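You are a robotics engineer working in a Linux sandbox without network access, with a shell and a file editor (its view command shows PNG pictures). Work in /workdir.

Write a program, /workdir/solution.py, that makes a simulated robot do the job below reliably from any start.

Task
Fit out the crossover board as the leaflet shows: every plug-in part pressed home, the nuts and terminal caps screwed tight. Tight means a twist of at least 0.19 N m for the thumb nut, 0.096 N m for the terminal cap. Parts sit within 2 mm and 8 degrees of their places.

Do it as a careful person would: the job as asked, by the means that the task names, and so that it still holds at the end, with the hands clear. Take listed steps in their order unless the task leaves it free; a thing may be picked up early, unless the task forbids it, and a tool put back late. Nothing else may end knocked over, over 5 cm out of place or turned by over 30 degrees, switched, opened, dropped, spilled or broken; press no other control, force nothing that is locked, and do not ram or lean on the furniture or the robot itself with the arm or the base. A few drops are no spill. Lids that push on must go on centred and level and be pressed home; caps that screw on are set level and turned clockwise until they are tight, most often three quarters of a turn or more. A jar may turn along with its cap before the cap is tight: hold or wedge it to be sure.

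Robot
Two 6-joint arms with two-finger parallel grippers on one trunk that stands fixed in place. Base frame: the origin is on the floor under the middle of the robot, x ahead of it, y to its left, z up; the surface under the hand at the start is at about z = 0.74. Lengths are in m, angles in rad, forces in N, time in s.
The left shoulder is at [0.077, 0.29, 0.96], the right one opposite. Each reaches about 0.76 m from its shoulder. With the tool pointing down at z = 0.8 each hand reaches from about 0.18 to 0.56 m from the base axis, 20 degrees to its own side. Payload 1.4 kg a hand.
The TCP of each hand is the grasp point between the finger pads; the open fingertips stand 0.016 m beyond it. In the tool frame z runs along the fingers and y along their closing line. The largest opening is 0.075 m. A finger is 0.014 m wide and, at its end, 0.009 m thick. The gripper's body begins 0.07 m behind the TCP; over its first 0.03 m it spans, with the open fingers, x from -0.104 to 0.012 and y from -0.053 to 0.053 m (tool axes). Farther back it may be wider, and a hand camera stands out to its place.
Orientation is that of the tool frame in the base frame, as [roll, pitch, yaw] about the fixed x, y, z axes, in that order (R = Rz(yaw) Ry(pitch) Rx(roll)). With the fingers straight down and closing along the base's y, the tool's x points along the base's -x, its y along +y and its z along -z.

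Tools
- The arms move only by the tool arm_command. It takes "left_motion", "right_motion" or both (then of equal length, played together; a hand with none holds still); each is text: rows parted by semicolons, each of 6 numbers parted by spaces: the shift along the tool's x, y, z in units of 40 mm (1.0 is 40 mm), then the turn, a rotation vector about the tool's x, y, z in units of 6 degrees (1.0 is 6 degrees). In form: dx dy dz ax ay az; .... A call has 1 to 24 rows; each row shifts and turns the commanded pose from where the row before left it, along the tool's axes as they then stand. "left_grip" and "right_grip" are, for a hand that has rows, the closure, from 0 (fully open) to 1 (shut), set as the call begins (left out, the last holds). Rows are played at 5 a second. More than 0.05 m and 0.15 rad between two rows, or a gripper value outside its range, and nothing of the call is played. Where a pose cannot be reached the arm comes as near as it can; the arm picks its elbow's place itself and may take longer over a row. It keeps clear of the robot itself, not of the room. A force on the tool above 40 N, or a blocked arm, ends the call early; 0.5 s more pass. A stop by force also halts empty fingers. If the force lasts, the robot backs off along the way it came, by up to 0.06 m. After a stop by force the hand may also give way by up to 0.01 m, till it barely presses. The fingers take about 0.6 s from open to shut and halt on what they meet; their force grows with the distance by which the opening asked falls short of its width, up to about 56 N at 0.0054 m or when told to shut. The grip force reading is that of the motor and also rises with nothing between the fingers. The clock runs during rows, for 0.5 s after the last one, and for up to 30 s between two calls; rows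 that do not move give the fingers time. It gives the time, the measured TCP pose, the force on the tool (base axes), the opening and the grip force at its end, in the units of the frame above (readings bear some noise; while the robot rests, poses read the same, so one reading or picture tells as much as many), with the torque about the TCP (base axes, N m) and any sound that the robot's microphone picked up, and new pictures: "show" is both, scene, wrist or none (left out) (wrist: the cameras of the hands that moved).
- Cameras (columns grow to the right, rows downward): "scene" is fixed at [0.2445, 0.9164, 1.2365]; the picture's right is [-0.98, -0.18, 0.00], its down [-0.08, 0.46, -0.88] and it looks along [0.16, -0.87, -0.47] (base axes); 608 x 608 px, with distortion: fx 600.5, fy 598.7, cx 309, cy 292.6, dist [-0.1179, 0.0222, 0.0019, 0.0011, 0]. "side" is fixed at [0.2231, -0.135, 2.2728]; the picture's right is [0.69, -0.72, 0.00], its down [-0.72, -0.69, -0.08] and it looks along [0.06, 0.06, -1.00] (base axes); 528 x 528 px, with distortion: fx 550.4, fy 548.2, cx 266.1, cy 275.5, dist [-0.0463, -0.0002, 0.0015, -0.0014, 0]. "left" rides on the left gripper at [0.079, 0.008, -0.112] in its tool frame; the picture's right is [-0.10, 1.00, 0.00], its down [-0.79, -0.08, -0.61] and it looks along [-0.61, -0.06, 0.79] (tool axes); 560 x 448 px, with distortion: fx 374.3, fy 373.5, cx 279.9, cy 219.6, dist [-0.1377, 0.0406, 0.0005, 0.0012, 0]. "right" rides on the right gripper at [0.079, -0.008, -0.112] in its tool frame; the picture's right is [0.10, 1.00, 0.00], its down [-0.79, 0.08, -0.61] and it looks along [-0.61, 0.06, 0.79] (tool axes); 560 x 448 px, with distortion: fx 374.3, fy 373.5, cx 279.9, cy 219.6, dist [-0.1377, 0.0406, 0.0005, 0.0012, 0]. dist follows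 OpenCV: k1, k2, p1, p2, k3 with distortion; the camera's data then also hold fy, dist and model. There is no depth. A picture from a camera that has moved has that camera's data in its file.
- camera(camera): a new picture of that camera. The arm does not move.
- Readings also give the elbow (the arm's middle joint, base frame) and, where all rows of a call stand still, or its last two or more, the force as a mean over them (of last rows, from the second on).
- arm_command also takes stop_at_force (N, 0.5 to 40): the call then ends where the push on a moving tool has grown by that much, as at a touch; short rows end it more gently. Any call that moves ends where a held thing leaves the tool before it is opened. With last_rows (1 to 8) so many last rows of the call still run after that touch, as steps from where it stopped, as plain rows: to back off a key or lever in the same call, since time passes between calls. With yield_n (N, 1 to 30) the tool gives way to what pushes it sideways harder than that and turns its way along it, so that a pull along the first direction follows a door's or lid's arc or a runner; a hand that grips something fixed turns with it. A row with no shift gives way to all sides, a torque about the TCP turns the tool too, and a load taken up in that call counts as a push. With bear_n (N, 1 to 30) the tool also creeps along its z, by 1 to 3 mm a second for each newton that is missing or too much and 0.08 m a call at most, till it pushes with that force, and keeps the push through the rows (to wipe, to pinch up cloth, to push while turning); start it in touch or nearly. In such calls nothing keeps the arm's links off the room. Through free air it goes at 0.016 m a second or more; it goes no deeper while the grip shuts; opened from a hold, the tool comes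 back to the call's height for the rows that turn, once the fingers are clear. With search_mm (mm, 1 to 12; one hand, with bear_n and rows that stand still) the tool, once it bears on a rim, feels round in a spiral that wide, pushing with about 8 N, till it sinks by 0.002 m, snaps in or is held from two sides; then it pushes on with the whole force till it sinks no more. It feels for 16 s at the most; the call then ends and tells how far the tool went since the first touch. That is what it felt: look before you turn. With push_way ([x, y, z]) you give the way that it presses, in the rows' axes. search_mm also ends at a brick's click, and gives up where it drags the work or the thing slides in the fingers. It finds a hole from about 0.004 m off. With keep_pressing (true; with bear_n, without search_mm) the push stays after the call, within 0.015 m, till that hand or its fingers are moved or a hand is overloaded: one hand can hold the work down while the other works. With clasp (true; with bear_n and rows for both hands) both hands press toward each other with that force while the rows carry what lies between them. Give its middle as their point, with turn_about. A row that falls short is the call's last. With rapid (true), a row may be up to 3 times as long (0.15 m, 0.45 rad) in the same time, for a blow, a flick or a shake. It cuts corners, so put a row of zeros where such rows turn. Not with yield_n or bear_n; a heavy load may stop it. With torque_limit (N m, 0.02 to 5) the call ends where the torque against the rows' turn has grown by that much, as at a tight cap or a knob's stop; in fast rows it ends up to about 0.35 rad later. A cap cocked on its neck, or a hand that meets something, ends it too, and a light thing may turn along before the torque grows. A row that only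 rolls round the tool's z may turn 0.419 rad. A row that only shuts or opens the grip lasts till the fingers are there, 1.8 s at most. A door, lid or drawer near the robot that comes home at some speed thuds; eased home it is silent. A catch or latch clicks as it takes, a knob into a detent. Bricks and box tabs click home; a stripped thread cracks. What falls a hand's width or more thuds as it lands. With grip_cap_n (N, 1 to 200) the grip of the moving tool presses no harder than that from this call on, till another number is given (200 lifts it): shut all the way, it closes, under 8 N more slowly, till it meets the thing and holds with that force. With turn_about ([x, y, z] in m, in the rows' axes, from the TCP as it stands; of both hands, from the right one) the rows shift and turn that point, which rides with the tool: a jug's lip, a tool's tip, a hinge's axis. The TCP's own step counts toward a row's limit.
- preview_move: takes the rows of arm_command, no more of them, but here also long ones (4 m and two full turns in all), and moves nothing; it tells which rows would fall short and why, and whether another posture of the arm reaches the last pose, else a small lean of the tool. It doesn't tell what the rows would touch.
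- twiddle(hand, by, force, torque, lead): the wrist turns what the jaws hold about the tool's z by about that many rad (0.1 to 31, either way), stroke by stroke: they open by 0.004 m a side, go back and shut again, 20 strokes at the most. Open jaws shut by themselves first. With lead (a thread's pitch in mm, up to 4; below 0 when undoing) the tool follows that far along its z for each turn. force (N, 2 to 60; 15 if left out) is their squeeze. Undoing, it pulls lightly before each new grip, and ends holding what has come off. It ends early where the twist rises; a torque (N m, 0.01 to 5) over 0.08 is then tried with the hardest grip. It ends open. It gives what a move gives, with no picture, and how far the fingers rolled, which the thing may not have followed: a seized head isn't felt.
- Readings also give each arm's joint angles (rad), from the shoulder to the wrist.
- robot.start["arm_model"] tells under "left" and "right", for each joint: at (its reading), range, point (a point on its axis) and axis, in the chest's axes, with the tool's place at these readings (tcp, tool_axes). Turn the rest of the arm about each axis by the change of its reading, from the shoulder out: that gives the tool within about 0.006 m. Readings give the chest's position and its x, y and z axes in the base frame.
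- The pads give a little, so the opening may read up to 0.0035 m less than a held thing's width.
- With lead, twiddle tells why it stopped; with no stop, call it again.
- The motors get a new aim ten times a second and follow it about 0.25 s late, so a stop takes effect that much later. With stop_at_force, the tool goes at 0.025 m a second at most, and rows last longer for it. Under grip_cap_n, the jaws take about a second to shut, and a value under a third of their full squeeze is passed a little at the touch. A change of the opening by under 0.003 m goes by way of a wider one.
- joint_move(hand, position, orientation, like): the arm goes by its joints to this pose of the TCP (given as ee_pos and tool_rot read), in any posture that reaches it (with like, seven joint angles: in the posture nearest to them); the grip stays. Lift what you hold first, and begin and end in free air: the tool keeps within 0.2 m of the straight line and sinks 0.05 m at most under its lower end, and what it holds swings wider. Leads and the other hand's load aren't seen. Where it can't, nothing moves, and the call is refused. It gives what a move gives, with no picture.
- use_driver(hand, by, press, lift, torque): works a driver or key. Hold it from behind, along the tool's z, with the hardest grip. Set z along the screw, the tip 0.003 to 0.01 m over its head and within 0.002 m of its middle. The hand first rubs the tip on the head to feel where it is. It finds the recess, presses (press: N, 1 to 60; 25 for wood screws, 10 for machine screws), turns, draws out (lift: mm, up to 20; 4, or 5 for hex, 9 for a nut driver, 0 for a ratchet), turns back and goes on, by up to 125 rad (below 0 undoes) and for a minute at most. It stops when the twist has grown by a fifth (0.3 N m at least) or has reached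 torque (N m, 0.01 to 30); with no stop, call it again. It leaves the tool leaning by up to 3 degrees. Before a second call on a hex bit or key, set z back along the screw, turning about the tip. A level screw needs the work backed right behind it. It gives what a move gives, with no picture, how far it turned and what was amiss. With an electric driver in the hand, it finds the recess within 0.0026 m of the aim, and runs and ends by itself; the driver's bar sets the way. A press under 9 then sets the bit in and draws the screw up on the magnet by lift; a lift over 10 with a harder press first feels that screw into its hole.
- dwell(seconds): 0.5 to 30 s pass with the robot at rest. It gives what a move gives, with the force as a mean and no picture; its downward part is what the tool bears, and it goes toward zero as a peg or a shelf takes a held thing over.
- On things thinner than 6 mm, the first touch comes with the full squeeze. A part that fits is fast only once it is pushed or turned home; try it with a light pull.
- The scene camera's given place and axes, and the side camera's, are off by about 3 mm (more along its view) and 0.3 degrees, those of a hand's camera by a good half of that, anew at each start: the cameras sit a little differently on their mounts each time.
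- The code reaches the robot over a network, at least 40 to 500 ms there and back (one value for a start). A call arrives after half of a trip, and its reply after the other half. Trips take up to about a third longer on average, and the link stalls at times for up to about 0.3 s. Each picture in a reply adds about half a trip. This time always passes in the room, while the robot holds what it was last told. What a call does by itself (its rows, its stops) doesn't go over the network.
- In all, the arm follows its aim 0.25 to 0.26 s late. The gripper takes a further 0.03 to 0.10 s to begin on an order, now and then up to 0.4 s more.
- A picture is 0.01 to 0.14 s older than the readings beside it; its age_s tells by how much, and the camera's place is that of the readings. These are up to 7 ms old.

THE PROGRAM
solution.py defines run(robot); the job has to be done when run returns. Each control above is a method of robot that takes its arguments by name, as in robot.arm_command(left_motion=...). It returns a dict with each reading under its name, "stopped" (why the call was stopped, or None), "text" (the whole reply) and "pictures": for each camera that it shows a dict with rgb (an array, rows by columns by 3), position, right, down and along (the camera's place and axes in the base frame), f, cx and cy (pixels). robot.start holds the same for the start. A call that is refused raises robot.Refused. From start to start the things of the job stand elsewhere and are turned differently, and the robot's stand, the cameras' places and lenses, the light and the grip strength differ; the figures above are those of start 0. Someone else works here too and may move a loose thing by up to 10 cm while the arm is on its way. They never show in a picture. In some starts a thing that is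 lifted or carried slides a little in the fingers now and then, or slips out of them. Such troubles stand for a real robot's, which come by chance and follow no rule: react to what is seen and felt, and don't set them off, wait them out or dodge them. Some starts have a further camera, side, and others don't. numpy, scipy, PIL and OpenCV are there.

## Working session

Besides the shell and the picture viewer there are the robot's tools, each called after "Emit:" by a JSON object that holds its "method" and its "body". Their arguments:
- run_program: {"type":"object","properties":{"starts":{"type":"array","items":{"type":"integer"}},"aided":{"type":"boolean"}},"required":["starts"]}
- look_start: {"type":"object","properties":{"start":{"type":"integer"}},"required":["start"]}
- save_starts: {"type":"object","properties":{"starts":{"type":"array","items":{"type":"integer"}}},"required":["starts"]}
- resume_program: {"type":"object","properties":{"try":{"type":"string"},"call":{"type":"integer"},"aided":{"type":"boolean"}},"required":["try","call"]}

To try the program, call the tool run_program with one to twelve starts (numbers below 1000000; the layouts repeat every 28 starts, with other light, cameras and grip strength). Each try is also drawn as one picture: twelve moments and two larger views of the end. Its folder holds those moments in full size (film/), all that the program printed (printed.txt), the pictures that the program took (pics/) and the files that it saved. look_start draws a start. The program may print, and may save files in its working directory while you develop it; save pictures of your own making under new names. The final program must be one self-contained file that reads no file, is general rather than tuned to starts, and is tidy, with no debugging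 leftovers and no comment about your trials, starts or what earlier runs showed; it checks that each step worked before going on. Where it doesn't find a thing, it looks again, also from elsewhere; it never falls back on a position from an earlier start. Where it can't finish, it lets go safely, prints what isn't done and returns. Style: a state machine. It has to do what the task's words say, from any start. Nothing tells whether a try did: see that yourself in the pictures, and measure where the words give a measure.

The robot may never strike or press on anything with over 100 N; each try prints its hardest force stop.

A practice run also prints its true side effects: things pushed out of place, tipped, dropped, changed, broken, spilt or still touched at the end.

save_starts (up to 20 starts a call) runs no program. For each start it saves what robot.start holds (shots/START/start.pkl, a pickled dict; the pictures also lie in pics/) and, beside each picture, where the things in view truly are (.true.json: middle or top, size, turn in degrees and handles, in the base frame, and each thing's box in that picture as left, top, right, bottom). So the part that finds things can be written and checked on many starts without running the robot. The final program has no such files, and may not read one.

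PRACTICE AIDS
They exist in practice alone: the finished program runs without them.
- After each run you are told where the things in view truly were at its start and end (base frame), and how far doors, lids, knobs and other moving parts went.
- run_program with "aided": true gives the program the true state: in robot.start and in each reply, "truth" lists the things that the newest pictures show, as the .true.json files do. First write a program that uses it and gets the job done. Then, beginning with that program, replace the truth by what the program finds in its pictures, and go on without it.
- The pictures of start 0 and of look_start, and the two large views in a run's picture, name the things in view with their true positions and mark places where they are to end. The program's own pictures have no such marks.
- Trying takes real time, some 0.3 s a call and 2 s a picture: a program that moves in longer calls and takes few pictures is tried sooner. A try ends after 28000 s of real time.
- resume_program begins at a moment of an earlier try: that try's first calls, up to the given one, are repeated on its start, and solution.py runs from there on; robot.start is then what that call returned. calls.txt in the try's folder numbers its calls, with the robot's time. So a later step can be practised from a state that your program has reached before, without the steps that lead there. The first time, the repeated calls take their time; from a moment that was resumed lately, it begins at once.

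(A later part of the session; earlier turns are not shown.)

View /workdir/runs/018_start14/film.png

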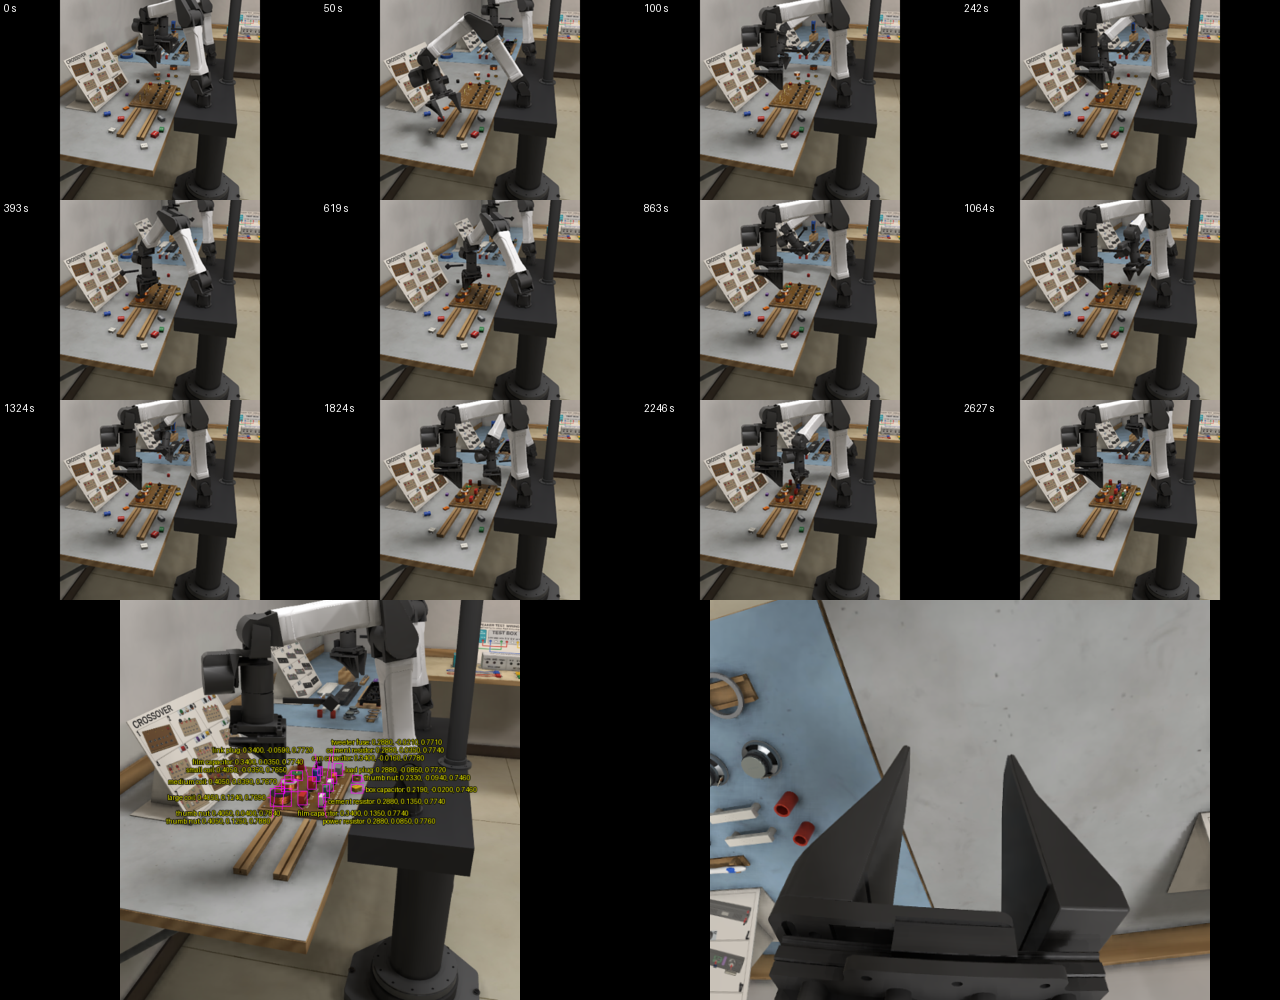

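```bash
cd /workdir; wc runs/018_start14/log.txt; head -230 runs/018_start14/log.txt | cut -c1-420
```

```text
  664  6383 37964 runs/018_start14/log.txt
#0 t0 cpu1 FIND_BOARD 
    stock 37 [('small ', [-30.0, -204.0], 2.5), ('box ca', [-128.0, -43.0], 2.5), ('thumb ', [-63.0, -333.0], 2.5), ('link p', [161.0, 28.0], 2.5), ('thumb ', [46.0, -261.0], 2.5), ('can ca', [172.0, 274.0], 2.5), ('power ', [-120.0, 346.0], 2.3), ('film c', [88.0, 302.0], 2.3), ('film c', [-102.0, 391.0], 2.3), ('red te', [-10.0, -332.0], 2.3), ('tweete', [106.0, 191.0], 1.6), ('large ', [-14.0, -502.0], 2.4), ('med
#45 t103 cpu33 LOCATE large coil
    measure large coil 2 True [-14.8, -501.5, -1.7] up [-0.01, -0.03, 1.0] score 1.53  
#47 t129 cpu33 PICK 
    pick right closing [0.87, -0.5, 0.0] z [0.1, 0.18, -0.98] at [-1.1, -1.9, 10.5] down -0.98
    refit #48 0.73 [0.8, -0.0, 0.0, -0.0, 0.1, -0.0]
    took #54 right [56.0, 56.0] 53.8
    refit #55 0.78 [0.1, 0.1, -0.2, -0.4, 0.1, 0.0]
#55 t142 cpu34 DECIDE 
#55 t142 cpu34 FIT 
    refit #57 0.76 [-0.1, -0.2, -0.0, 0.4, -0.7, -0.0]
    touch #58 aim [0.0, 0.0, 0.0] got [0.1, -1.5, 0.3] z 23.3
    touch #59 aim [0.0, -0.8, 0.1] got [0.1, -1.1, 0.3] z -0.3
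    release right off [-0.1, -0.9, 0.2] tool x [0.95, -0.26, 0.2] z [0.19, -0.04, -0.98]
    seen 0.77 0.91 [-0.2, -0.7, 0.1]
#62 t165 cpu35 LOCATE medium coil
    measure medium coil 2 True [74.0, -341.6, -4.4] up [0.0, -0.01, 1.0] score 1.22 rough 
    measure medium coil 3 True [73.6, -341.5, -4.7] up [-0.01, -0.01, 1.0] score 1.05  
#65 t175 cpu38 PICK 
    pick right closing [-0.97, 0.26, 0.0] z [0.0, 0.01, -1.0] at [-0.0, -0.1, 12.0] down -1.0
    refit #66 0.58 [1.1, 0.1, -0.2, -0.7, -1.2, 4.2]
    took #70 right [44.0, 44.0] 43.3
    refit #71 0.75 [-0.1, -0.0, -0.4, 4.8, -1.0, 0.0]
#71 t188 cpu40 DECIDE 
#71 t188 cpu40 FIT 
    refit #72 0.62 [0.2, -0.0, -0.2, -0.3, 0.1, 0.0]
    touch #73 aim [0.0, 0.0, 0.0] got [1.0, 1.2, -0.0] z 21.6
    touch #74 aim [0.5, 0.6, -0.0] got [0.2, 1.7, -0.2] z 0.2
    release right off [1.1, -0.6, 0.7] tool x [-0.71, 0.71, 0.06] z [-0.05, 0.04, -1.0]
    seen 0.77 0.48 [-0.2, 0.1, 0.9]
#77 t205 cpu40 LOCATE small coil
    measure small coil 2 True [-29.2, -203.8, -9.1] up [0.01, -0.01, 1.0] score 1.8  
#79 t211 cpu41 PICK 
    pick right closing [0.26, 0.97, -0.0] z [-0.01, 0.0, -1.0] at [0.1, -0.0, 12.7] down -1.0
    refit #80 0.86 [0.7, 0.7, 0.1, -0.0, -0.1, 0.0]
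    took #87 right [34.0, 34.0] 32.7
    refit #88 0.77 [-0.3, 0.2, 0.4, -0.6, -2.2, -0.0]
#88 t225 cpu42 DECIDE 
#88 t225 cpu42 FIT 
    refit #89 0.71 [0.8, -0.1, 0.0, -1.3, -4.7, -0.0]
    touch #90 aim [0.0, 0.0, 0.0] got [-0.3, 3.4, 0.1] z 26.4
    touch #91 aim [0.3, -2.0, -0.0] got [-1.0, 1.4, 0.0] z 26.6
    touch #92 aim [1.4, -3.4, -0.1] got [-1.4, -0.9, 0.1] z 26.3
    touch #93 aim [3.5, -2.9, -0.1] got [0.1, 1.3, 0.1] z 26.4
    touch #94 aim [4.4, -4.3, -0.2] got [2.5, -0.9, -0.1] z 21.2
    touch #95 aim [1.2, -0.4, -0.1] got [1.7, 0.1, -0.2] z 9.0
!!! FIT: the small coil does not go down
#96 t252 cpu42 RECOVER 
#98 t255 cpu42 EXAMINE 
    refit #99 0.75 [-0.3, -1.6, -1.2, 1.8, 6.3, 0.0]
    refit #100 0.64 [-0.4, 0.1, -0.3, 0.6, 1.5, -0.0]
    examined [-0.4, 0.1, -0.3, 0.6, 1.5, -0.0]
#100 t259 cpu43 DECIDE 
#100 t259 cpu43 FIT 
    refit #104 0.77 [0.2, -0.1, 0.1, 1.0, 3.7, -0.0]
    touch #105 aim [0.0, 0.0, 0.0] got [2.1, 0.3, 0.2] z 15.3
    touch #106 aim [1.0, 0.1, 0.1] got [2.0, -0.4, 0.1] z -1.6
    release right off [-0.9, 1.2, -1.4] tool x [0.61, -0.79, 0.03] z [0.02, -0.02, -1.0]
    seen 0.75 0.79 [0.2, -0.3, 0.4]
#109 t286 cpu44 LOCATE thumb nut
    measure thumb nut 2 True [-62.8, -333.2, -11.0] up [-0.01, -0.0, 1.0] score 1.67  
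#111 t291 cpu45 PICK 
    pick right closing [-0.97, 0.26, 0.0] z [0.09, 0.33, -0.94] at [-1.5, -5.5, 15.5] down -0.94
    refit #112 0.74 [1.2, 1.6, 0.3, -0.0, 0.0, -0.2]
    took #121 right [26.0, 26.0] 24.3
    refit #122 0.74 [0.1, 0.8, 0.6, 1.5, -0.8, -0.0]
#122 t306 cpu45 DECIDE 
#122 t306 cpu45 FIT 
    refit #123 0.73 [0.1, -0.1, 0.1, -2.9, 0.8, 0.0]
    touch #124 aim [0.0, 0.0, 0.0] got [-1.1, 3.5, 0.2] z 4.6
    swing #125 right 97.5 got 97.0 z 37.1 tilt -0.93 op 24.5 
    release right off [3.5, -0.0, 4.1] tool x [-0.92, 0.12, -0.38] z [0.38, -0.03, -0.92]
    seen 0.76 0.82 [0.0, 0.0, 5.2]
#128 t323 cpu46 TIGHTEN thumb nut
    swing #136 left 202.5 got 202.2 z 37.1 tilt -1.0 op 25.2 
    swing #156 left 202.5 got 73.7 z 32.6 tilt -1.0 op 25.0 stopped
      twist #158 -0.75 moved 2.7 T [0.22, 0.01, 0.15] lag 29.0
      twist #159 -0.75 moved 2.7 T [0.33, -0.04, 0.12] lag 32.0
      twist #160 -0.75 moved 2.5 T [0.13, -0.04, 0.15] lag 34.0
      twist #161 -0.75 moved 2.4 T [0.19, -0.06, 0.19] lag 36.0
      twist #162 -0.75 moved 2.0 T [0.32, -0.08, 0.24] lag 42.0
      twist #163 -0.75 moved 1.8 T [0.33, -0.15, 0.27] lag 46.0
      twist #164 -0.75 moved 1.8 T [0.28, -0.08, 0.27] lag 46.0
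      twist #165 -0.75 moved 1.5 T [0.22, -0.2, 0.28] lag 50.0
      twist #166 -0.75 moved 1.5 T [0.21, -0.16, 0.31] lag 51.0
      twist #167 -0.75 moved 1.3 T [0.23, -0.14, 0.34] lag 53.0
      twist #168 -0.75 moved 1.1 T [0.19, -0.07, 0.33] lag 58.0
      twist #169 -0.75 moved 1.1 T [0.16, -0.1, 0.34] lag 57.0
      twist #170 -0.75 moved 1.1 T [0.24, -0.18, 0.36] lag 57.0
      twist #171 -0.75 moved 1.0 T [0.09, -0.1, 0.37] lag 59.0
      twist #172 -0.75 moved 0.9 T [0.08, -0.06, 0.42] lag 61.0
      twist #173 -0.75 moved 0.9 T [-0.03, 0.04, 0.39] lag 59.0
      twist #174 -0.75 moved 0.7 T [0.16, -0.07, 0.44] lag 63.0
      twist #175 -0.75 moved 0.7 T [0.15, -0.07, 0.41] lag 64.0
      twist #176 -0.75 moved 0.6 T [0.13, -0.02, 0.42] lag 64.0
      twist #177 -0.75 moved 0.6 T [-0.04, 0.16, 0.51] lag 65.0
      twist #178 -0.75 moved 0.6 T [0.17, -0.06, 0.43] lag 64.0
      twist #179 -0.75 moved 0.5 T [0.1, -0.01, 0.45] lag 66.0
      twist #180 -0.75 moved 0.5 T [0.19, -0.12, 0.4] lag 66.0
      twist #181 -0.75 moved 0.5 T [0.16, -0.04, 0.44] lag 67.0
      twist #182 -0.75 moved 0.5 T [-0.01, 0.16, 0.5] lag 66.0
      twist #183 -0.75 moved 0.5 T [0.0, 0.14, 0.48] lag 66.0
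      twist #184 -0.75 moved 0.5 T [0.12, 0.0, 0.45] lag 66.0
      twist #185 -0.75 moved 0.5 T [0.04, 0.21, 0.49] lag 66.0
      twist #186 -0.75 moved 0.5 T [0.03, 0.14, 0.51] lag 66.0
      twist #187 -0.75 moved 0.5 T [0.14, -0.05, 0.46] lag 67.0
      twist #188 -0.75 moved 0.4 T [0.14, -0.1, 0.47] lag 68.0
      twist #189 -0.75 moved 0.4 T [0.05, 0.14, 0.48] lag 68.0
      twist #190 -0.75 moved 0.5 T [0.08, -0.01, 0.5] lag 66.0
      twist #191 -0.75 moved 0.4 T [0.05, 0.07, 0.49] lag 67.0
      twist #192 -0.75 moved 0.4 T [0.03, 0.12, 0.52] lag 68.0
      twist #193 -0.75 moved 0.5 T [0.03, 0.1, 0.52] lag 67.0
      twist #194 -0.75 moved 0.5 T [-0.03, 0.2, 0.49] lag 66.0
      twist #195 -0.75 moved 0.5 T [0.03, 0.09, 0.46] lag 68.0
      twist #196 -0.75 moved 0.4 T [0.11, -0.11, 0.49] lag 67.0
      twist #197 -0.75 moved 0.3 T [0.06, 0.11, 0.49] lag 69.0
      twist #199 -0.9 moved 0.9 T [0.06, 0.12, 0.6] lag 75.0
      twist #200 -0.9 moved 0.6 T [0.06, 0.13, 0.58] lag 80.0
      twist #201 -1.2 moved 2.1 T [0.0, 0.02, 0.63] lag 86.0
      twist #202 -1.2 moved 2.6 T [0.12, -0.12, 0.58] lag 78.0
      twist #203 -1.6 moved 5.7 T [0.08, -0.1, 0.51] lag 69.0
      twist #204 -2.0 moved 9.8 T [0.09, -0.08, 0.3] lag 43.0
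    seen 0.72 0.84 [-0.1, 0.5, 0.1]
#207 t540 cpu47 LOCATE thumb nut
    measure thumb nut 2 True [45.8, -260.7, -9.2] up [-0.01, -0.01, 1.0] score 1.65  
#210 t546 cpu47 PICK 
    pick right closing [0.5, 0.87, 0.0] z [0.15, -0.09, -0.98] at [-2.4, 1.4, 15.3] down -0.98
    refit #211 0.77 [-0.2, -0.5, 0.0, -0.1, -0.1, 0.2]
    took #220 right [26.0, 26.0] 24.2
    refit #221 0.74 [0.4, -0.1, 0.2, 1.2, 2.2, -0.0]
#221 t562 cpu48 DECIDE 
#221 t562 cpu48 FIT 
    refit #223 0.74 [-0.0, 0.2, 0.2, 0.0, -0.0, -0.0]
    touch #224 aim [0.0, 0.0, 0.0] got [-0.0, -0.1, -0.5] z 5.8
    swing #225 right 202.5 got 149.1 z 34.3 tilt -0.98 op 24.2 stopped
    release right off [-0.9, 1.4, 5.6] tool x [-0.95, 0.24, -0.21] z [0.2, -0.05, -0.98]
    seen 0.73 0.86 [-0.0, 0.2, 5.5]
#228 t586 cpu49 TIGHTEN thumb nut
    settle #234 [0.6, -1.0, 1.5]
    swing #237 left 202.5 got 202.3 z 34.3 tilt -1.0 op 24.7 
    swing #257 left 202.5 got 11.8 z 29.8 tilt -1.0 op 25.1 stopped
      twist #259 -0.75 moved 2.1 T [0.33, 0.27, 0.08] lag 39.0
      twist #260 -0.75 moved 1.9 T [0.37, 0.28, 0.1] lag 42.0
      twist #261 -0.75 moved 2.3 T [0.44, 0.3, 0.14] lag 38.0
      twist #262 -0.75 moved 2.1 T [0.41, 0.34, 0.14] lag 41.0
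      twist #263 -0.75 moved 2.0 T [0.36, 0.21, 0.19] lag 42.0
      twist #264 -0.75 moved 1.9 T [0.32, 0.26, 0.19] lag 46.0
      twist #265 -0.75 moved 2.0 T [0.37, 0.22, 0.19] lag 44.0
      twist #266 -0.75 moved 1.7 T [0.41, 0.22, 0.24] lag 48.0
      twist #267 -0.75 moved 1.6 T [0.24, 0.17, 0.28] lag 49.0
      twist #268 -0.75 moved 1.3 T [0.22, 0.18, 0.28] lag 56.0
      twist #269 -0.75 moved 1.2 T [0.21, 0.15, 0.29] lag 56.0
      twist #270 -0.75 moved 1.4 T [0.39, 0.16, 0.29] lag 51.0
      twist #271 -0.75 moved 1.2 T [0.1, 0.12, 0.35] lag 55.0
      twist #272 -0.75 moved 1.1 T [0.4, 0.18, 0.36] lag 57.0
      twist #273 -0.75 moved 1.0 T [0.36, 0.21, 0.32] lag 59.0
      twist #274 -0.75 moved 3.6 T [0.16, 0.09, 0.03] lag 18.0
      twist #275 -0.75 moved 3.4 T [0.18, 0.06, 0.11] lag 20.0
      twist #276 -0.75 moved 2.9 T [-0.05, 0.01, 0.13] lag 30.0
      twist #277 -0.75 moved 2.4 T [0.24, 0.06, 0.16] lag 36.0
      twist #278 -0.75 moved 2.0 T [0.35, 0.06, 0.22] lag 43.0
      twist #279 -0.75 moved 1.7 T [0.32, 0.08, 0.26] lag 47.0
    #280 [] stopped in row 3 (left hand): the held thing left the tool; the commanded pose is now the measured one
!!! TIGHTEN: a move was stopped in row 3 (left hand): the held thing left the tool; the commanded pose is now the measured one
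#280 t766 cpu49 RECOVER 
#283 t770 cpu49 TIGHTEN thumb nut
    settle #288 [0.0, 0.1, 1.5]
    swing #293 left 202.5 got 2.3 z 29.8 tilt -1.0 op 24.8 stopped
      twist #295 -0.75 moved 0.8 T [0.26, 0.3, 0.38] lag 61.0
      twist #296 -0.75 moved 0.9 T [0.29, 0.31, 0.38] lag 59.0
      twist #297 -0.75 moved 0.8 T [0.28, 0.24, 0.4] lag 62.0
      twist #298 -0.75 moved 0.7 T [0.25, 0.22, 0.46] lag 63.0
      twist #299 -0.75 moved 0.5 T [0.25, 0.27, 0.43] lag 66.0
      twist #300 -0.75 moved 0.5 T [0.27, 0.28, 0.45] lag 66.0
      twist #301 -0.75 moved 0.5 T [0.28, 0.24, 0.44] lag 66.0
      twist #302 -0.75 moved 0.6 T [-0.06, 0.13, 0.38] lag 64.0
      twist #303 -0.75 moved 0.4 T [0.21, 0.25, 0.45] lag 67.0
      twist #304 -0.75 moved 0.5 T [0.23, 0.2, 0.44] lag 68.0
      twist #305 -0.75 moved 0.7 T [-0.06, 0.14, 0.36] lag 64.0
      twist #306 -0.75 moved 0.5 T [0.23, 0.21, 0.45] lag 66.0
      twist #307 -0.75 moved 0.3 T [0.25, 0.26, 0.41] lag 69.0
    seen 0.76 0.91 [-0.0, 0.1, -0.8]
#310 t809 cpu50 LOCATE thumb nut
#310 t809 cpu50 SEARCH thumb nut
    stock 26 [('link p', [162.0, 28.0], 2.4), ('tweete', [106.0, 190.0], 2.4), ('film c', [89.0, 302.0], 2.4), ('power ', [-119.0, 345.0], 2.3), ('film c', [-101.0, 392.0], 2.3), ('can ca', [172.0, 276.0], 2.3), ('box ca', [-128.0, -42.0], 2.1), ('thumb ', [-117.0, -114.0], 1.8), ('cement', [90.0, 402.0], 2.3), ('cement', [-81.0, 480.0], 2.2), ('black ', [163.0, -177.0], 2.0), ('load p', [-97.0, 255.0], 2.0)]
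#338 t875 cpu64 LOCATE thumb nut
    measure thumb nut 2 True [-116.6, -114.3, -9.7] up [-0.0, -0.0, 1.0] score 1.42  
    measure thumb nut 3 True [-116.7, -114.4, -9.4] up [-0.0, -0.0, 1.0] score 1.52  
#342 t896 cpu67 PICK 
    measure box capacitor 2 True [-128.3, -42.4, -9.8] up [-1.0, -0.0, -0.0] score 1.68  pins
!!! PICK: the thumb nut cannot be reached
#344 t909 cpu78 RECOVER 
#345 t915 cpu78 LOCATE thumb nut
    measure thumb nut 2 True [-116.9, -114.4, -9.0] up [-0.01, -0.01, 1.0] score 1.76  
    measure thumb nut 3 True [-116.9, -114.1, -9.4] up [-0.04, 0.03, 1.0] score 1.77  
#348 t923 cpu81 PICK 
    measure box capacitor 2 True [-128.4, -42.5, -9.4] up [-1.0, 0.0, 0.0] score 1.74  pins
!!! PICK: the thumb nut cannot be reached
#350 t934 cpu92 RECOVER 
#351 t941 cpu92 LOCATE thumb nut
    measure thumb nut 2 True [-116.6, -114.3, -9.4] up [-0.0, 0.0, 1.0] score 1.23  
    measure thumb nut 3 True [-116.6, -114.4, -10.1] up [-0.01, 0.06, 1.0] score 1.46  
#354 t948 cpu95 PICK 
    measure box capacitor 2 True [-128.1, -42.5, -10.2] up [-1.0, -0.01, 0.01] score 1.72  pins
!!! PICK: the thumb nut cannot be reached
#356 t960 cpu106 RECOVER 
#357 t966 cpu106 LOCATE thumb nut
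    measure thumb nut 2 True [-116.6, -113.9, -10.3] up [-0.01, -0.01, 1.0] score 1.69  
    measure thumb nut 3 True [-116.6, -114.2, -9.8] up [-0.0, -0.0, 1.0] score 1.44  
#360 t975 cpu109 PICK 
    measure box capacitor 2 True [-128.2, -42.5, -9.9] up [-1.0, -0.01, 0.0] score 1.4  pins
!!! PICK: the thumb nut cannot be reached
#362 t986 cpu120 RECOVER 
#363 t993 cpu120 LOCATE thumb nut
    measure thumb nut 2 True [-116.7, -114.3, -10.1] up [0.0, -0.01, 1.0] score 1.32  
    measure thumb nut 3 True [-116.8, -114.3, -9.8] up [0.01, -0.01, 1.0] score 1.46  
#366 t1001 cpu123 PICK 
    measure box capacitor 2 True [-128.3, -42.4, -9.9] up [-1.0, 0.01, 0.0] score 1.49  pins
!!! PICK: the thumb nut cannot be reached
#368 t1014 cpu135 RECOVER 
#369 t1021 cpu135 LOCATE thumb nut
    measure thumb nut 2 True [-116.9, -114.1, -9.5] up [0.01, -0.01, 1.0] score 1.74  
    measure thumb nut 3 True [-116.6, -114.2, -9.9] up [-0.01, 0.04, 1.0] score 1.62  
#372 t1027 cpu138 PICK 
    measure box capacitor 2 True [-128.2, -42.4, -9.9] up [-1.0, 0.0, 0.01] score 1.43  pins
!!! PICK: the thumb nut cannot be reached
#374 t1040 cpu149 RECOVER 
#375 t1047 cpu149 LOCATE thumb nut
    measure thumb nut 2 True [-116.6, -114.0, -10.2] up [0.0, -0.01, 1.0] score 1.46  
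```

```bash
cd /workdir; sed -n '250,664p' runs/018_start14/log.txt | grep -v "measure box\|cannot be reached\|RECOVER" | cut -c1-200 | awk '/twist/{n++; if(n%3) next} {print}'
```

```text
#393 t1124 cpu190 LOCATE thumb nut
    measure thumb nut 2 True [-116.7, -113.9, -10.2] up [0.0, -0.01, 1.0] score 1.7  
    measure thumb nut 3 True [-116.7, -114.0, -10.0] up [-0.02, 0.04, 1.0] score 1.76  
#396 t1132 cpu192 PICK 
#399 t1148 cpu201 LOCATE red terminal cap
#399 t1148 cpu201 SEARCH red terminal cap
    stock 26 [('link p', [161.0, 28.0], 2.5), ('box ca', [-128.0, -43.0], 2.4), ('film c', [-102.0, 393.0], 2.4), ('can ca', [172.0, 274.0], 2.4), ('film c', [89.0, 302.0], 2.3), ('power ', [-119.0, 3
#430 t1222 cpu219 LOCATE red terminal cap
#430 t1222 cpu219 SEARCH red terminal cap
    stock 26 [('tweete', [106.0, 189.0], 2.5), ('film c', [-102.0, 393.0], 2.4), ('power ', [-120.0, 345.0], 2.4), ('box ca', [-128.0, -43.0], 2.3), ('link p', [160.0, 28.0], 2.3), ('can ca', [172.0, 
#462 t1307 cpu237 LOCATE red terminal cap
    measure red terminal cap 2 True [-10.0, -330.8, -7.9] up [0.01, 0.0, 1.0] score 1.57  
#465 t1327 cpu237 PICK 
    pick right closing [-0.26, 0.97, -0.0] z [-0.01, -0.0, -1.0] at [0.1, 0.0, 11.6] down -1.0
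    refit #466 0.87 [0.4, -0.4, 0.0, -0.0, -0.0, 0.1]
    took #474 right [21.0, 21.0] 19.7
    refit #475 0.85 [0.2, 0.1, 0.5, 0.1, 0.0, -0.0]
#475 t1342 cpu238 DECIDE 
#475 t1342 cpu238 FIT 
    refit #476 0.74 [-0.7, -0.2, 0.6, 1.8, -7.4, -0.0]
    touch #477 aim [0.0, 0.0, 0.0] got [0.4, -0.7, 0.2] z 3.9
    swing #479 right 202.5 got 202.5 z 25.4 tilt -0.99 op 19.7 
    release right off [0.4, -0.2, 3.2] tool x [0.0, 0.99, 0.14] z [0.01, 0.14, -0.99]
    seen 0.79 0.76 [0.6, 0.5, 3.5]
#482 t1364 cpu238 TIGHTEN red terminal cap
    swing #491 right 202.5 got 202.3 z 25.4 tilt -1.0 op 20.4 
    swing #501 right 202.5 got 60.1 z 23.2 tilt -1.0 op 20.3 stopped
      twist #505 -0.75 moved 2.2 T [-0.13, 0.07, 0.2] lag 41.0
      twist #508 -0.75 moved 0.4 T [-0.09, 0.1, 0.49] lag 68.0
    seen 0.76 0.74 [-0.0, -0.1, -0.1]
#512 t1465 cpu239 LOCATE black terminal cap
    measure black terminal cap 2 True [164.2, -176.9, -9.3] up [-1.0, -0.0, -0.0] score 1.4 rough 
    measure black terminal cap 3 True [161.8, -177.3, -5.8] up [-0.15, 0.01, 0.99] score 1.32  
#515 t1472 cpu242 PICK 
    pick right closing [0.87, -0.5, -0.0] z [0.03, 0.06, -1.0] at [-0.4, -0.6, 11.6] down -0.99
    refit #517 0.64 [-0.2, 1.2, 0.4, -0.1, 1.6, -5.2]
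    took #526 right [21.0, 21.0] 20.1
    refit #527 0.77 [-0.3, -0.4, 1.8, -3.8, 2.3, -0.0]
#527 t1496 cpu244 DECIDE 
#527 t1496 cpu244 FIT 
    refit #529 0.71 [0.2, 0.3, 0.7, 0.2, -0.1, 0.0]
    touch #530 aim [0.0, 0.0, 0.0] got [0.1, -0.5, -0.0] z 4.6
    swing #532 right 202.5 got 202.5 z 26.1 tilt -0.99 op 19.5 
    release right off [0.1, 0.7, 3.4] tool x [-0.12, 0.98, 0.13] z [-0.0, 0.13, -0.99]
    seen 0.83 0.67 [-0.0, 0.3, 3.7]
#535 t1522 cpu244 TIGHTEN black terminal cap
    swing #542 right 202.5 got 202.2 z 26.1 tilt -1.0 op 20.3 
    swing #552 right 202.5 got 72.0 z 23.8 tilt -1.0 op 20.3 stopped
      twist #555 -0.75 moved 2.9 T [-0.24, -0.05, 0.13] lag 31.0
      twist #558 -0.75 moved 2.4 T [-0.21, 0.03, 0.21] lag 36.0
      twist #561 -0.75 moved 0.6 T [-0.09, 0.09, 0.5] lag 65.0
      twist #564 -0.75 moved 0.4 T [-0.06, 0.17, 0.56] lag 67.0
      twist #568 -0.9 moved 0.8 T [0.01, 0.09, 0.57] lag 75.0
      twist #571 -1.2 moved 3.2 T [0.28, 0.21, 0.49] lag 68.0
    seen 0.76 0.61 [-0.1, -0.0, -0.1]
#576 t1638 cpu245 LOCATE film capacitor
    measure film capacitor 2 True [-101.8, 391.3, -5.7] up [-1.0, 0.0, -0.0] score 1.6  pins
#579 t1645 cpu246 PICK 
    pick left closing [-0.0, -1.0, -0.0] z [0.98, -0.0, 0.18] at [-9.4, 0.0, 4.4] down -0.98
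    refit #580 0.85 [0.1, -0.2, 1.4, -0.6, -0.1, -0.0]
    settle #584 [1.7, 0.1, 1.1]
    took #589 left [31.0, 31.0] 29.6
    refit #590 0.7 [0.6, 0.0, 0.3, -0.2, -0.6, 0.1]
#590 t1661 cpu247 DECIDE 
    pass closing [1.0, 0.0, 0.0] z [0.0, -0.42, -0.91] at [0.0, 3.3, 16.6]
    refit #592 0.74 [0.7, 0.0, -0.4, 0.1, -2.6, -0.1]
    refit #592 0.71 [0.3, 0.1, -0.3, 0.1, 0.1, 0.3]
    settle #596 [0.5, -0.1, 1.5]
    took #598 right [16.0, 16.0] 14.6
    refit #600 0.68 [-0.2, -0.5, -0.3, -1.7, 0.2, 0.2]
#600 t1678 cpu248 DECIDE 
#600 t1678 cpu248 FIT 
    refit #602 0.71 [0.0, -0.2, -0.3, 2.2, 0.1, -0.0]
    touch #603 aim [0.0, 0.0, 0.0] got [2.1, 0.3, 0.4] z 7.2
      press False [3.4, 2.8, 0.6] z 3.7 F [1.2, 0.8, 16.3]
    touch #605 aim [-1.5, -0.3, -0.2] got [0.4, -2.1, 0.3] z 7.4
      press False [1.5, 0.4, 0.3] z 3.4 F [-1.2, -1.2, 15.1]
    touch #607 aim [-1.9, 0.9, -0.4] got [-0.2, -1.1, 0.1] z 6.7
    #608 ['heard: snap'] 
      press True [1.4, 2.9, 0.2] z -3.6 F [0.4, 1.0, 12.8]
    release right off [-0.1, -0.4, -1.0] tool x [-0.0, -0.91, -0.42] z [-0.0, 0.42, -0.91]
    seen 0.71 0.93 [-0.2, 0.2, -0.4]
#611 t1700 cpu248 LOCATE film capacitor
    measure film capacitor 2 True [88.7, 302.1, -8.3] up [-1.0, -0.01, -0.0] score 1.67  pins
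#614 t1708 cpu249 PICK 
    pick left closing [-0.0, -1.0, -0.0] z [1.0, -0.0, 0.0] at [-9.4, 0.0, -9.0] down -1.0
    refit #615 0.79 [0.0, -0.3, -0.3, 0.2, 0.0, 0.0]
    took #619 left [31.0, 31.0] 29.7
    refit #620 0.75 [0.2, 0.3, 0.1, -0.4, 0.2, 0.1]
#620 t1720 cpu250 DECIDE 
    pass closing [1.0, 0.0, 0.0] z [0.0, 0.0, -1.0] at [0.0, 0.0, 9.5]
    refit #622 0.77 [-0.1, -0.2, 0.1, -0.0, -3.3, 0.2]
    refit #622 0.78 [-1.3, -0.1, 0.1, 0.1, -0.0, 0.1]
    settle #630 [0.4, 0.2, 2.1]
    took #631 right [16.0, 16.0] 14.8
    refit #633 0.69 [-0.0, -0.7, -0.1, -1.0, 0.3, 0.2]
#633 t1740 cpu252 DECIDE 
#633 t1740 cpu252 FIT 
    refit #635 0.76 [-0.1, -0.1, -0.1, 1.7, 0.1, 0.1]
    touch #636 aim [0.0, 0.0, 0.0] got [1.5, -2.1, 0.0] z 6.5
    touch #637 aim [-0.9, 1.5, -0.1] got [0.4, -0.6, 0.1] z 6.0
    #638 ['heard: snap'] 
      press True [1.7, -1.0, 0.3] z -2.9 F [0.3, -0.0, 13.2]
    release right off [-0.5, 0.8, -0.9] tool x [0.0, -1.0, -0.02] z [0.0, 0.02, -1.0]
    seen 0.62 0.94 [0.0, -0.1, -0.4]
#641 t1757 cpu252 LOCATE box capacitor
#643 t1763 cpu253 PICK 
    measure thumb nut 2 True [-116.2, -114.8, -11.9] up [0.0, -0.0, 1.0] score 1.58  
    measure thumb nut 3 True [-116.6, -114.3, -10.2] up [0.01, -0.01, 1.0] score 1.5  
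#647 t1784 cpu267 LOCATE box capacitor
#649 t1789 cpu268 PICK 
    measure thumb nut 2 True [-116.5, -114.7, -9.3] up [-0.01, 0.0, 1.0] score 1.32  
    measure thumb nut 3 True [-116.6, -114.6, -9.4] up [-0.0, 0.01, 1.0] score 1.4  
#653 t1808 cpu279 LOCATE box capacitor
#655 t1814 cpu280 PICK 
    measure thumb nut 2 True [-117.1, -114.1, -9.3] up [0.01, -0.0, 1.0] score 1.73  
    measure thumb nut 3 True [-116.9, -114.2, -9.9] up [0.01, -0.01, 1.0] score 1.64  
#659 t1836 cpu294 LOCATE box capacitor
#661 t1841 cpu295 PICK 
    measure thumb nut 2 True [-116.8, -114.3, -9.6] up [0.0, -0.01, 1.0] score 1.6  
    measure thumb nut 3 True [-116.8, -114.3, -9.7] up [0.0, -0.02, 1.0] score 1.6  
#665 t1863 cpu308 LOCATE box capacitor
#667 t1868 cpu309 PICK 
    measure thumb nut 2 True [-116.7, -114.3, -9.6] up [-0.0, 0.0, 1.0] score 1.32  
    measure thumb nut 3 True [-116.8, -114.3, -9.6] up [-0.0, 0.0, 1.0] score 1.52  
#671 t1891 cpu323 LOCATE box capacitor
#673 t1896 cpu323 PICK 
    measure thumb nut 2 True [-116.7, -114.4, -9.3] up [-0.01, -0.0, 1.0] score 1.3  
    measure thumb nut 3 True [-116.7, -114.4, -9.3] up [-0.01, -0.0, 1.0] score 1.48  
#677 t1919 cpu338 LOCATE box capacitor
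#679 t1923 cpu338 PICK 
    measure thumb nut 2 True [-117.0, -114.1, -9.3] up [0.01, -0.01, 1.0] score 1.73  
    measure thumb nut 3 True [-116.8, -114.3, -9.6] up [-0.05, 0.03, 1.0] score 1.78  
#683 t1944 cpu351 LOCATE box capacitor
#685 t1948 cpu352 PICK 
    measure thumb nut 2 True [-116.8, -114.6, -9.0] up [-0.0, -0.0, 1.0] score 1.71  
    measure thumb nut 3 True [-116.6, -114.5, -9.3] up [-0.01, -0.0, 1.0] score 1.65  
#689 t1972 cpu366 LOCATE box capacitor
#691 t1976 cpu367 PICK 
    measure thumb nut 2 True [-116.7, -114.3, -9.6] up [-0.0, -0.01, 1.0] score 1.63  
    measure thumb nut 3 True [-116.6, -114.3, -9.6] up [-0.0, -0.01, 1.0] score 1.68  
#695 t1998 cpu381 LOCATE box capacitor
#697 t2003 cpu382 PICK 
    measure thumb nut 2 True [-116.4, -114.1, -10.5] up [-0.0, 0.0, 1.0] score 1.57  
    measure thumb nut 3 True [-116.4, -114.1, -10.5] up [-0.0, -0.0, 1.0] score 1.57  
#701 t2024 cpu394 LOCATE box capacitor
#704 t2033 cpu398 PICK 
    measure thumb nut 2 True [-116.6, -114.1, -10.4] up [0.0, -0.01, 1.0] score 1.4  
    measure thumb nut 3 True [-116.6, -114.1, -10.7] up [-0.04, 0.04, 1.0] score 1.56  
#708 t2057 cpu410 LOCATE box capacitor
#710 t2061 cpu411 PICK 
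    measure thumb nut 2 True [-116.6, -114.1, -10.1] up [-0.01, -0.0, 1.0] score 1.34  
    measure thumb nut 3 True [-116.7, -114.4, -9.7] up [0.02, 0.01, 1.0] score 1.5  
#714 t2084 cpu425 LOCATE can capacitor
    measure can capacitor 2 True [172.6, 274.9, -6.3] up [0.91, 0.41, -0.01] score 1.53  
#717 t2091 cpu426 PICK 
    pick left closing [-0.41, 0.91, 0.0] z [-0.91, -0.41, 0.01] at [7.7, 3.4, 8.9] down -1.0
    refit #718 0.66 [-0.0, 0.1, -0.5, 1.0, 0.4, -0.0]
    took #723 left [22.0, 22.0] 19.6
    refit #724 0.64 [-0.6, -0.2, -1.4, 1.9, -4.5, -0.0]
#724 t2103 cpu427 EXAMINE 
    refit #725 0.68 [2.9, -0.5, -0.0, -2.4, 6.7, 1.2]
    refit #726 0.65 [-0.7, -0.2, -0.3, 0.1, 0.4, 0.0]
    refit #728 0.72 [1.6, 1.4, -0.6, -1.6, 2.7, -0.1]
    refit #729 0.71 [-0.1, -0.2, 0.0, -0.2, 0.7, 0.0]
    examined [-0.8, -0.4, -0.3, -0.2, 1.1, -5.5]
#729 t2116 cpu428 DECIDE 
#729 t2116 cpu429 SET_DOWN 
    refit #732 0.66 [-0.4, -0.3, -0.6, 0.6, -0.9, 0.0]
    release left off [-48.6, -87.5, -28.9] tool x [1.0, 0.0, 0.1] z [0.1, -0.01, -1.0]
    laid [-44.6, -211.5, -7.4]
#736 t2133 cpu431 LOCATE can capacitor
    measure can capacitor 2 True [-44.4, -211.7, -6.2] up [-0.44, 0.9, 0.01] score 1.67  
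#740 t2144 cpu432 PICK 
    pick left closing [-0.9, -0.44, -0.0] z [0.43, -0.89, 0.16] at [-4.4, 9.1, 10.5] down -0.98
    refit #743 0.69 [0.2, -0.1, 0.7, 0.0, -0.4, -0.0]
    settle #745 [-0.0, -2.4, 7.1]
!!! PICK: the fingers have met something
#747 t2163 cpu438 LOCATE can capacitor
    measure can capacitor 2 True [-44.8, -211.9, -5.4] up [0.77, 0.64, 0.01] score 1.57 rough 
    measure can capacitor 3 True [-44.7, -211.9, -5.7] up [0.84, 0.53, 0.04] score 1.68  
#752 t2176 cpu441 PICK 
    pick left closing [-0.53, 0.85, -0.0] z [-0.84, -0.53, 0.13] at [9.6, 6.1, 7.6] down -0.98
    refit #755 0.69 [0.2, -0.8, 2.2, -1.3, -0.9, -0.1]
    took #762 left [22.0, 22.0] 20.3
    refit #763 0.65 [-0.3, -0.2, -1.4, 3.9, -5.1, 0.0]
#763 t2202 cpu448 EXAMINE 
    refit #765 0.77 [0.2, 1.8, -0.9, -3.7, 6.3, -0.0]
    refit #766 0.74 [-0.7, -0.2, -0.1, 0.2, 0.6, -0.0]
    refit #767 0.68 [2.2, 1.4, -0.7, -3.1, 5.5, -0.1]
    refit #768 0.73 [-0.3, -0.3, -0.1, 0.3, 0.1, 0.0]
    examined [-1.0, -0.5, -0.2, 0.5, 0.7, 1.1]
#768 t2214 cpu450 DECIDE 
    pass closing [-0.87, -0.5, 0.0] z [0.0, 0.0, -1.0] at [0.0, 0.0, 21.3]
    refit #771 0.73 [-0.2, -0.0, 0.1, -0.2, 0.6, -0.0]
    refit #771 0.69 [2.8, 0.9, -0.2, -0.6, 0.9, 0.0]
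    took #780 right [22.0, 22.0] 20.0
    refit #782 0.66 [-1.1, 0.3, -0.7, -4.0, -2.2, -0.0]
#782 t2233 cpu451 DECIDE 
#782 t2233 cpu451 FIT 
    refit #784 0.69 [-0.1, 0.4, -0.9, -0.4, -0.6, 0.0]
    touch #785 aim [0.0, 0.0, 0.0] got [-0.2, 0.3, 0.3] z 6.6
      press False [-2.0, 0.4, 0.7] z 2.4 F [0.3, 0.2, 15.0]
    touch #787 aim [0.6, -0.1, 1.9] got [-0.4, -0.0, 2.1] z 6.4
    #788 ['heard: snap'] 
      press True [-1.9, 0.6, 2.5] z -2.8 F [0.5, 1.0, 13.1]
    release right off [-0.9, 0.8, -1.2] tool x [0.54, -0.84, -0.09] z [-0.05, 0.07, -1.0]
    seen 0.65 0.46 [-0.0, 0.0, -1.8]
#791 t2252 cpu452 LOCATE link plug
    measure link plug 2 True [161.2, 28.0, -11.5] up [-1.0, -0.01, -0.0] score 1.65  pins
#794 t2259 cpu453 PICK 
    pick left closing [-0.0, -1.0, -0.0] z [0.94, -0.0, -0.34] at [-14.2, 0.0, -4.4] down -0.94
    refit #796 0.7 [-0.1, 0.2, -1.0, -0.4, 0.0, 0.0]
    settle #800 [1.8, 0.4, 1.7]
    settle #804 [-2.2, 0.2, 0.6]
    took #805 left [16.0, 16.0] 14.8
    refit #806 0.77 [-0.3, 0.5, -0.0, -0.4, -2.6, 0.0]
#806 t2279 cpu454 DECIDE 
    pass closing [-1.0, 0.0, 0.0] z [0.0, 0.42, -0.91] at [-0.0, -4.8, 19.7]
    refit #808 0.72 [-0.1, -0.1, 0.4, -0.1, -0.6, 0.2]
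    refit #808 0.71 [0.0, -0.1, 0.0, 0.1, 0.3, -0.2]
    settle #812 [-1.4, 0.5, 0.5]
    took #814 right [12.0, 12.0] 10.6
    refit #816 0.74 [-0.1, 0.5, -0.2, -2.7, 0.2, -0.1]
#816 t2295 cpu454 DECIDE 
#816 t2295 cpu454 FIT 
    refit #818 0.63 [0.2, 0.2, 0.1, 0.5, 0.1, 0.1]
    touch #819 aim [0.0, 0.0, 0.0] got [-0.5, -1.4, -0.1] z 7.2
      press False [-2.1, -4.4, -0.2] z 4.5 F [0.3, 0.6, 15.4]
    touch #821 aim [0.7, 1.2, -0.1] got [0.7, -1.0, -0.4] z 7.1
    #823 ['heard: snap'] 
      press True [-3.1, -5.6, -0.3] z -5.6 F [0.2, 1.8, 21.2]
    release right off [0.9, -1.0, -1.4] tool x [0.01, -0.89, -0.46] z [0.01, 0.46, -0.89]
    seen 0.69 0.64 [0.2, -0.2, -0.5]
#826 t2315 cpu455 LOCATE cement resistor
    measure cement resistor 2 True [90.7, 401.5, -7.9] up [-1.0, 0.0, -0.01] score 1.51  pins
#829 t2322 cpu456 PICK 
    pick left closing [-0.0, -1.0, -0.0] z [1.0, -0.0, 0.01] at [-9.3, 0.0, -6.1] down -1.0
    refit #830 0.75 [0.0, 0.7, 0.3, -0.1, 0.1, 0.0]
    took #833 left [26.0, 26.0] 24.6
    refit #834 0.75 [0.5, -0.1, -0.1, 0.1, 0.7, 0.0]
#834 t2331 cpu457 DECIDE 
    pass closing [-1.0, 0.0, 0.0] z [0.0, 0.21, -0.98] at [-0.0, -2.6, 12.1]
    refit #835 0.8 [0.3, 0.0, -0.3, 0.1, 1.1, 0.0]
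    refit #835 0.69 [0.5, -0.6, -0.2, 0.0, -0.0, 0.1]
    took #841 right [12.0, 12.0] 10.9
    refit #843 0.67 [-0.1, -0.0, -1.0, 1.3, -0.0, -0.0]
#843 t2345 cpu457 DECIDE 
#843 t2345 cpu457 FIT 
    refit #845 0.66 [-0.1, 0.3, -0.1, -2.6, 0.0, -0.0]
    touch #846 aim [0.0, 0.0, 0.0] got [-2.0, -2.5, -0.0] z 8.0
    touch #847 aim [0.9, 1.7, 0.5] got [0.9, 1.6, 0.4] z 8.1
      press False [0.0, 0.3, 0.5] z 4.4 F [-1.2, -1.5, 14.7]
    touch #849 aim [0.5, 0.3, -0.2] got [-0.1, 0.3, -0.2] z 7.2
    #850 ['heard: snap'] 
      press True [-1.0, -1.9, 0.1] z -2.1 F [1.0, 2.5, 13.1]
    release right off [-0.1, -1.1, -0.1] tool x [-0.0, -0.97, -0.23] z [-0.0, 0.23, -0.97]
    seen 0.82 0.0 [0.2, -0.4, -0.9]
#853 t2368 cpu458 LOCATE power resistor
    measure power resistor 2 True [-120.5, 345.2, -9.6] up [-1.0, 0.0, 0.0] score 1.59  pins
#856 t2375 cpu459 PICK 
    pick left closing [-0.0, -1.0, 0.0] z [1.0, -0.0, -0.0] at [-11.0, 0.0, 0.0] down -1.0
    refit #857 0.71 [0.1, -0.8, 0.1, 1.3, 0.0, -0.1]
    settle #861 [1.8, -0.1, 0.9]
    took #866 left [20.0, 20.0] 18.3
    refit #867 0.79 [0.8, -0.1, -0.1, 0.0, 1.3, 0.1]
#867 t2394 cpu460 DECIDE 
    pass closing [1.0, 0.0, 0.0] z [0.0, 0.0, -1.0] at [0.0, 0.0, 15.0]
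    refit #868 0.83 [-0.0, 0.0, -0.3, 0.0, -3.9, -0.1]
    refit #868 0.63 [-1.0, 0.1, -0.1, -0.3, -0.0, 0.2]
    took #874 right [12.0, 12.0] 10.5
    refit #876 0.73 [-0.3, 0.1, -0.5, -0.4, 0.1, 0.3]
#876 t2410 cpu461 DECIDE 
#876 t2410 cpu461 FIT 
    refit #878 0.68 [-0.1, -0.3, -0.2, 2.5, -0.0, 0.0]
    touch #879 aim [0.0, 0.0, 0.0] got [0.7, -2.0, 0.3] z 5.7
    #880 ['heard: snap'] 
      press True [1.6, -1.2, 0.3] z -3.5 F [0.2, -0.3, 13.5]
    release right off [-0.8, 1.6, -1.3] tool x [0.01, -1.0, -0.04] z [0.01, 0.04, -1.0]
    seen 0.68 0.93 [0.2, -0.4, -0.6]
#883 t2424 cpu462 LOCATE cement resistor
    measure cement resistor 2 True [-81.5, 479.9, -9.6] up [-1.0, -0.01, 0.0] score 1.38 rough pins
    measure cement resistor 3 True [-81.5, 479.7, -9.4] up [-1.0, -0.0, 0.0] score 1.36  pins
#887 t2436 cpu469 PICK 
    pick left closing [-0.0, -1.0, 0.0] z [1.0, -0.0, -0.0] at [-11.3, 0.0, 0.0] down -1.0
    refit #889 0.68 [0.0, -1.3, -0.3, 0.4, 0.0, -0.0]
    settle #896 [1.5, 0.3, 0.2]
    took #897 left [26.0, 26.0] 24.6
    refit #898 0.72 [0.2, -0.1, -0.6, 0.2, 2.1, -0.0]
#898 t2462 cpu470 DECIDE 
    pass closing [1.0, 0.0, 0.0] z [0.0, 0.0, -1.0] at [0.0, 0.0, 18.3]
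    refit #900 0.8 [-0.3, 0.1, 0.0, -0.0, -5.4, -0.1]
    refit #900 0.78 [-0.6, 0.4, 0.2, -0.0, -0.1, -0.3]
    took #909 right [12.0, 12.0] 11.1
    refit #911 0.66 [-0.1, -0.6, 0.2, -1.0, 0.1, 0.1]
#911 t2481 cpu471 DECIDE 
#911 t2481 cpu471 FIT 
    refit #913 0.68 [-0.2, -0.1, -0.1, -0.4, 0.1, 0.1]
    touch #914 aim [0.0, 0.0, 0.0] got [1.5, -4.1, 0.3] z 6.8
    touch #915 aim [-1.0, 2.0, -0.1] got [1.1, -1.5, 0.1] z 6.7
    #916 ['heard: snap'] 
      press True [1.2, -2.3, 0.1] z -2.8 F [0.3, -0.3, 12.1]
    release right off [-0.5, 1.9, -0.8] tool x [0.0, -1.0, 0.02] z [-0.02, -0.02, -1.0]
    seen 0.73 -0.02 [0.3, 0.1, 0.8]
#919 t2498 cpu472 LOCATE tweeter fuse
    measure tweeter fuse 2 True [107.4, 188.5, -13.7] up [-1.0, -0.01, -0.0] score 1.6  pins
#922 t2505 cpu473 PICK 
    pick left closing [-0.0, -1.0, -0.0] z [1.0, -0.0, 0.0] at [-14.3, 0.0, -0.0] down -1.0
    refit #923 0.78 [0.0, -0.4, 0.3, 0.5, 0.1, -0.0]
    settle #927 [0.6, -0.7, 1.3]
    took #932 left [29.0, 29.0] 27.7
    refit #933 0.73 [-0.1, 0.1, -0.1, -0.1, -4.5, 0.0]
#933 t2522 cpu473 DECIDE 
    pass closing [-1.0, 0.0, 0.0] z [0.0, 0.21, -0.98] at [-0.0, -3.2, 15.0]
    refit #934 0.8 [-0.6, -0.1, 0.3, -0.0, -0.3, 0.0]
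    refit #934 0.67 [-0.3, -0.2, 0.0, 0.1, 0.2, -0.5]
    settle #942 [-0.3, -1.5, -0.1]
    took #943 right [10.0, 10.0] 8.9
    refit #945 0.76 [0.1, 0.9, 0.1, -1.7, 0.0, 0.0]
#945 t2539 cpu474 DECIDE 
#945 t2539 cpu474 FIT 
    refit #947 0.7 [0.3, 0.0, -0.1, -1.0, 0.2, 0.2]
    touch #948 aim [0.0, 0.0, 0.0] got [-2.0, 1.1, 0.3] z 6.9
      press False [-3.3, 0.1, 0.4] z 4.8 F [0.8, 0.5, 14.7]
    touch #950 aim [1.3, -0.4, -0.3] got [-0.9, 1.4, 0.1] z 6.8
    #951 ['heard: snap'] 
      press True [-1.5, -0.9, 0.2] z -2.0 F [0.7, 0.8, 9.4]
    release right off [0.5, 0.0, -0.6] tool x [0.0, -0.97, -0.25] z [-0.0, 0.25, -0.97]
    seen 0.68 0.92 [0.4, -0.2, -0.2]
#954 t2558 cpu475 LOCATE load plug
    measure load plug 2 True [-97.2, 255.3, -8.2] up [-1.0, -0.01, 0.0] score 1.16 rough pins
    measure load plug 3 True [-97.1, 255.3, -8.4] up [-1.0, -0.0, 0.01] score 1.15  pins
#958 t2569 cpu479 PICK 
    pick left closing [0.0, 1.0, 0.0] z [0.98, -0.0, -0.18] at [-19.7, 0.0, -2.5] down -0.98
    refit #959 0.84 [0.0, 0.4, -0.5, -0.2, 0.1, -0.0]
    took #967 left [36.0, 36.0] 34.8
    refit #968 0.76 [-0.1, -0.3, 0.4, -0.0, 0.9, -0.0]
#968 t2587 cpu480 DECIDE 
    pass closing [0.0, 1.0, 0.0] z [-0.21, 0.0, -0.98] at [0.2, -0.0, 20.3]
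    refit #969 0.79 [0.3, 0.1, 0.4, 0.1, -1.2, 0.1]
    refit #969 0.72 [-0.8, 0.1, -0.0, -0.0, -0.4, -0.1]
    took #975 right [36.0, 36.0] 34.7
    refit #977 0.77 [0.0, 0.0, 0.2, -0.1, -0.8, 0.2]
#977 t2602 cpu481 DECIDE 
#977 t2602 cpu481 FIT 
    refit #981 0.81 [-0.0, 0.1, 0.2, 0.1, 0.5, -0.0]
    touch #982 aim [0.0, 0.0, 0.0] got [0.9, 0.3, -0.1] z 6.4
    #983 ['heard: snap'] 
      press True [2.4, 0.6, 0.1] z -3.0 F [-1.7, -0.5, 12.1]
    release right off [0.1, 0.8, -1.2] tool x [-0.98, 0.0, 0.2] z [-0.2, -0.0, -0.98]
    seen 0.81 0.26 [0.0, -0.3, 0.1]
#986 t2623 cpu482 REVIEW 
#986 t2623 cpu482 FINISH 
!!! Not done: the thumb nut at x = 55 mm, y = -55 mm on the board
!!! Not done: the box capacitor at x = -10 mm, y = 65 mm on the board
end 987 2626.7 481.706993392
```

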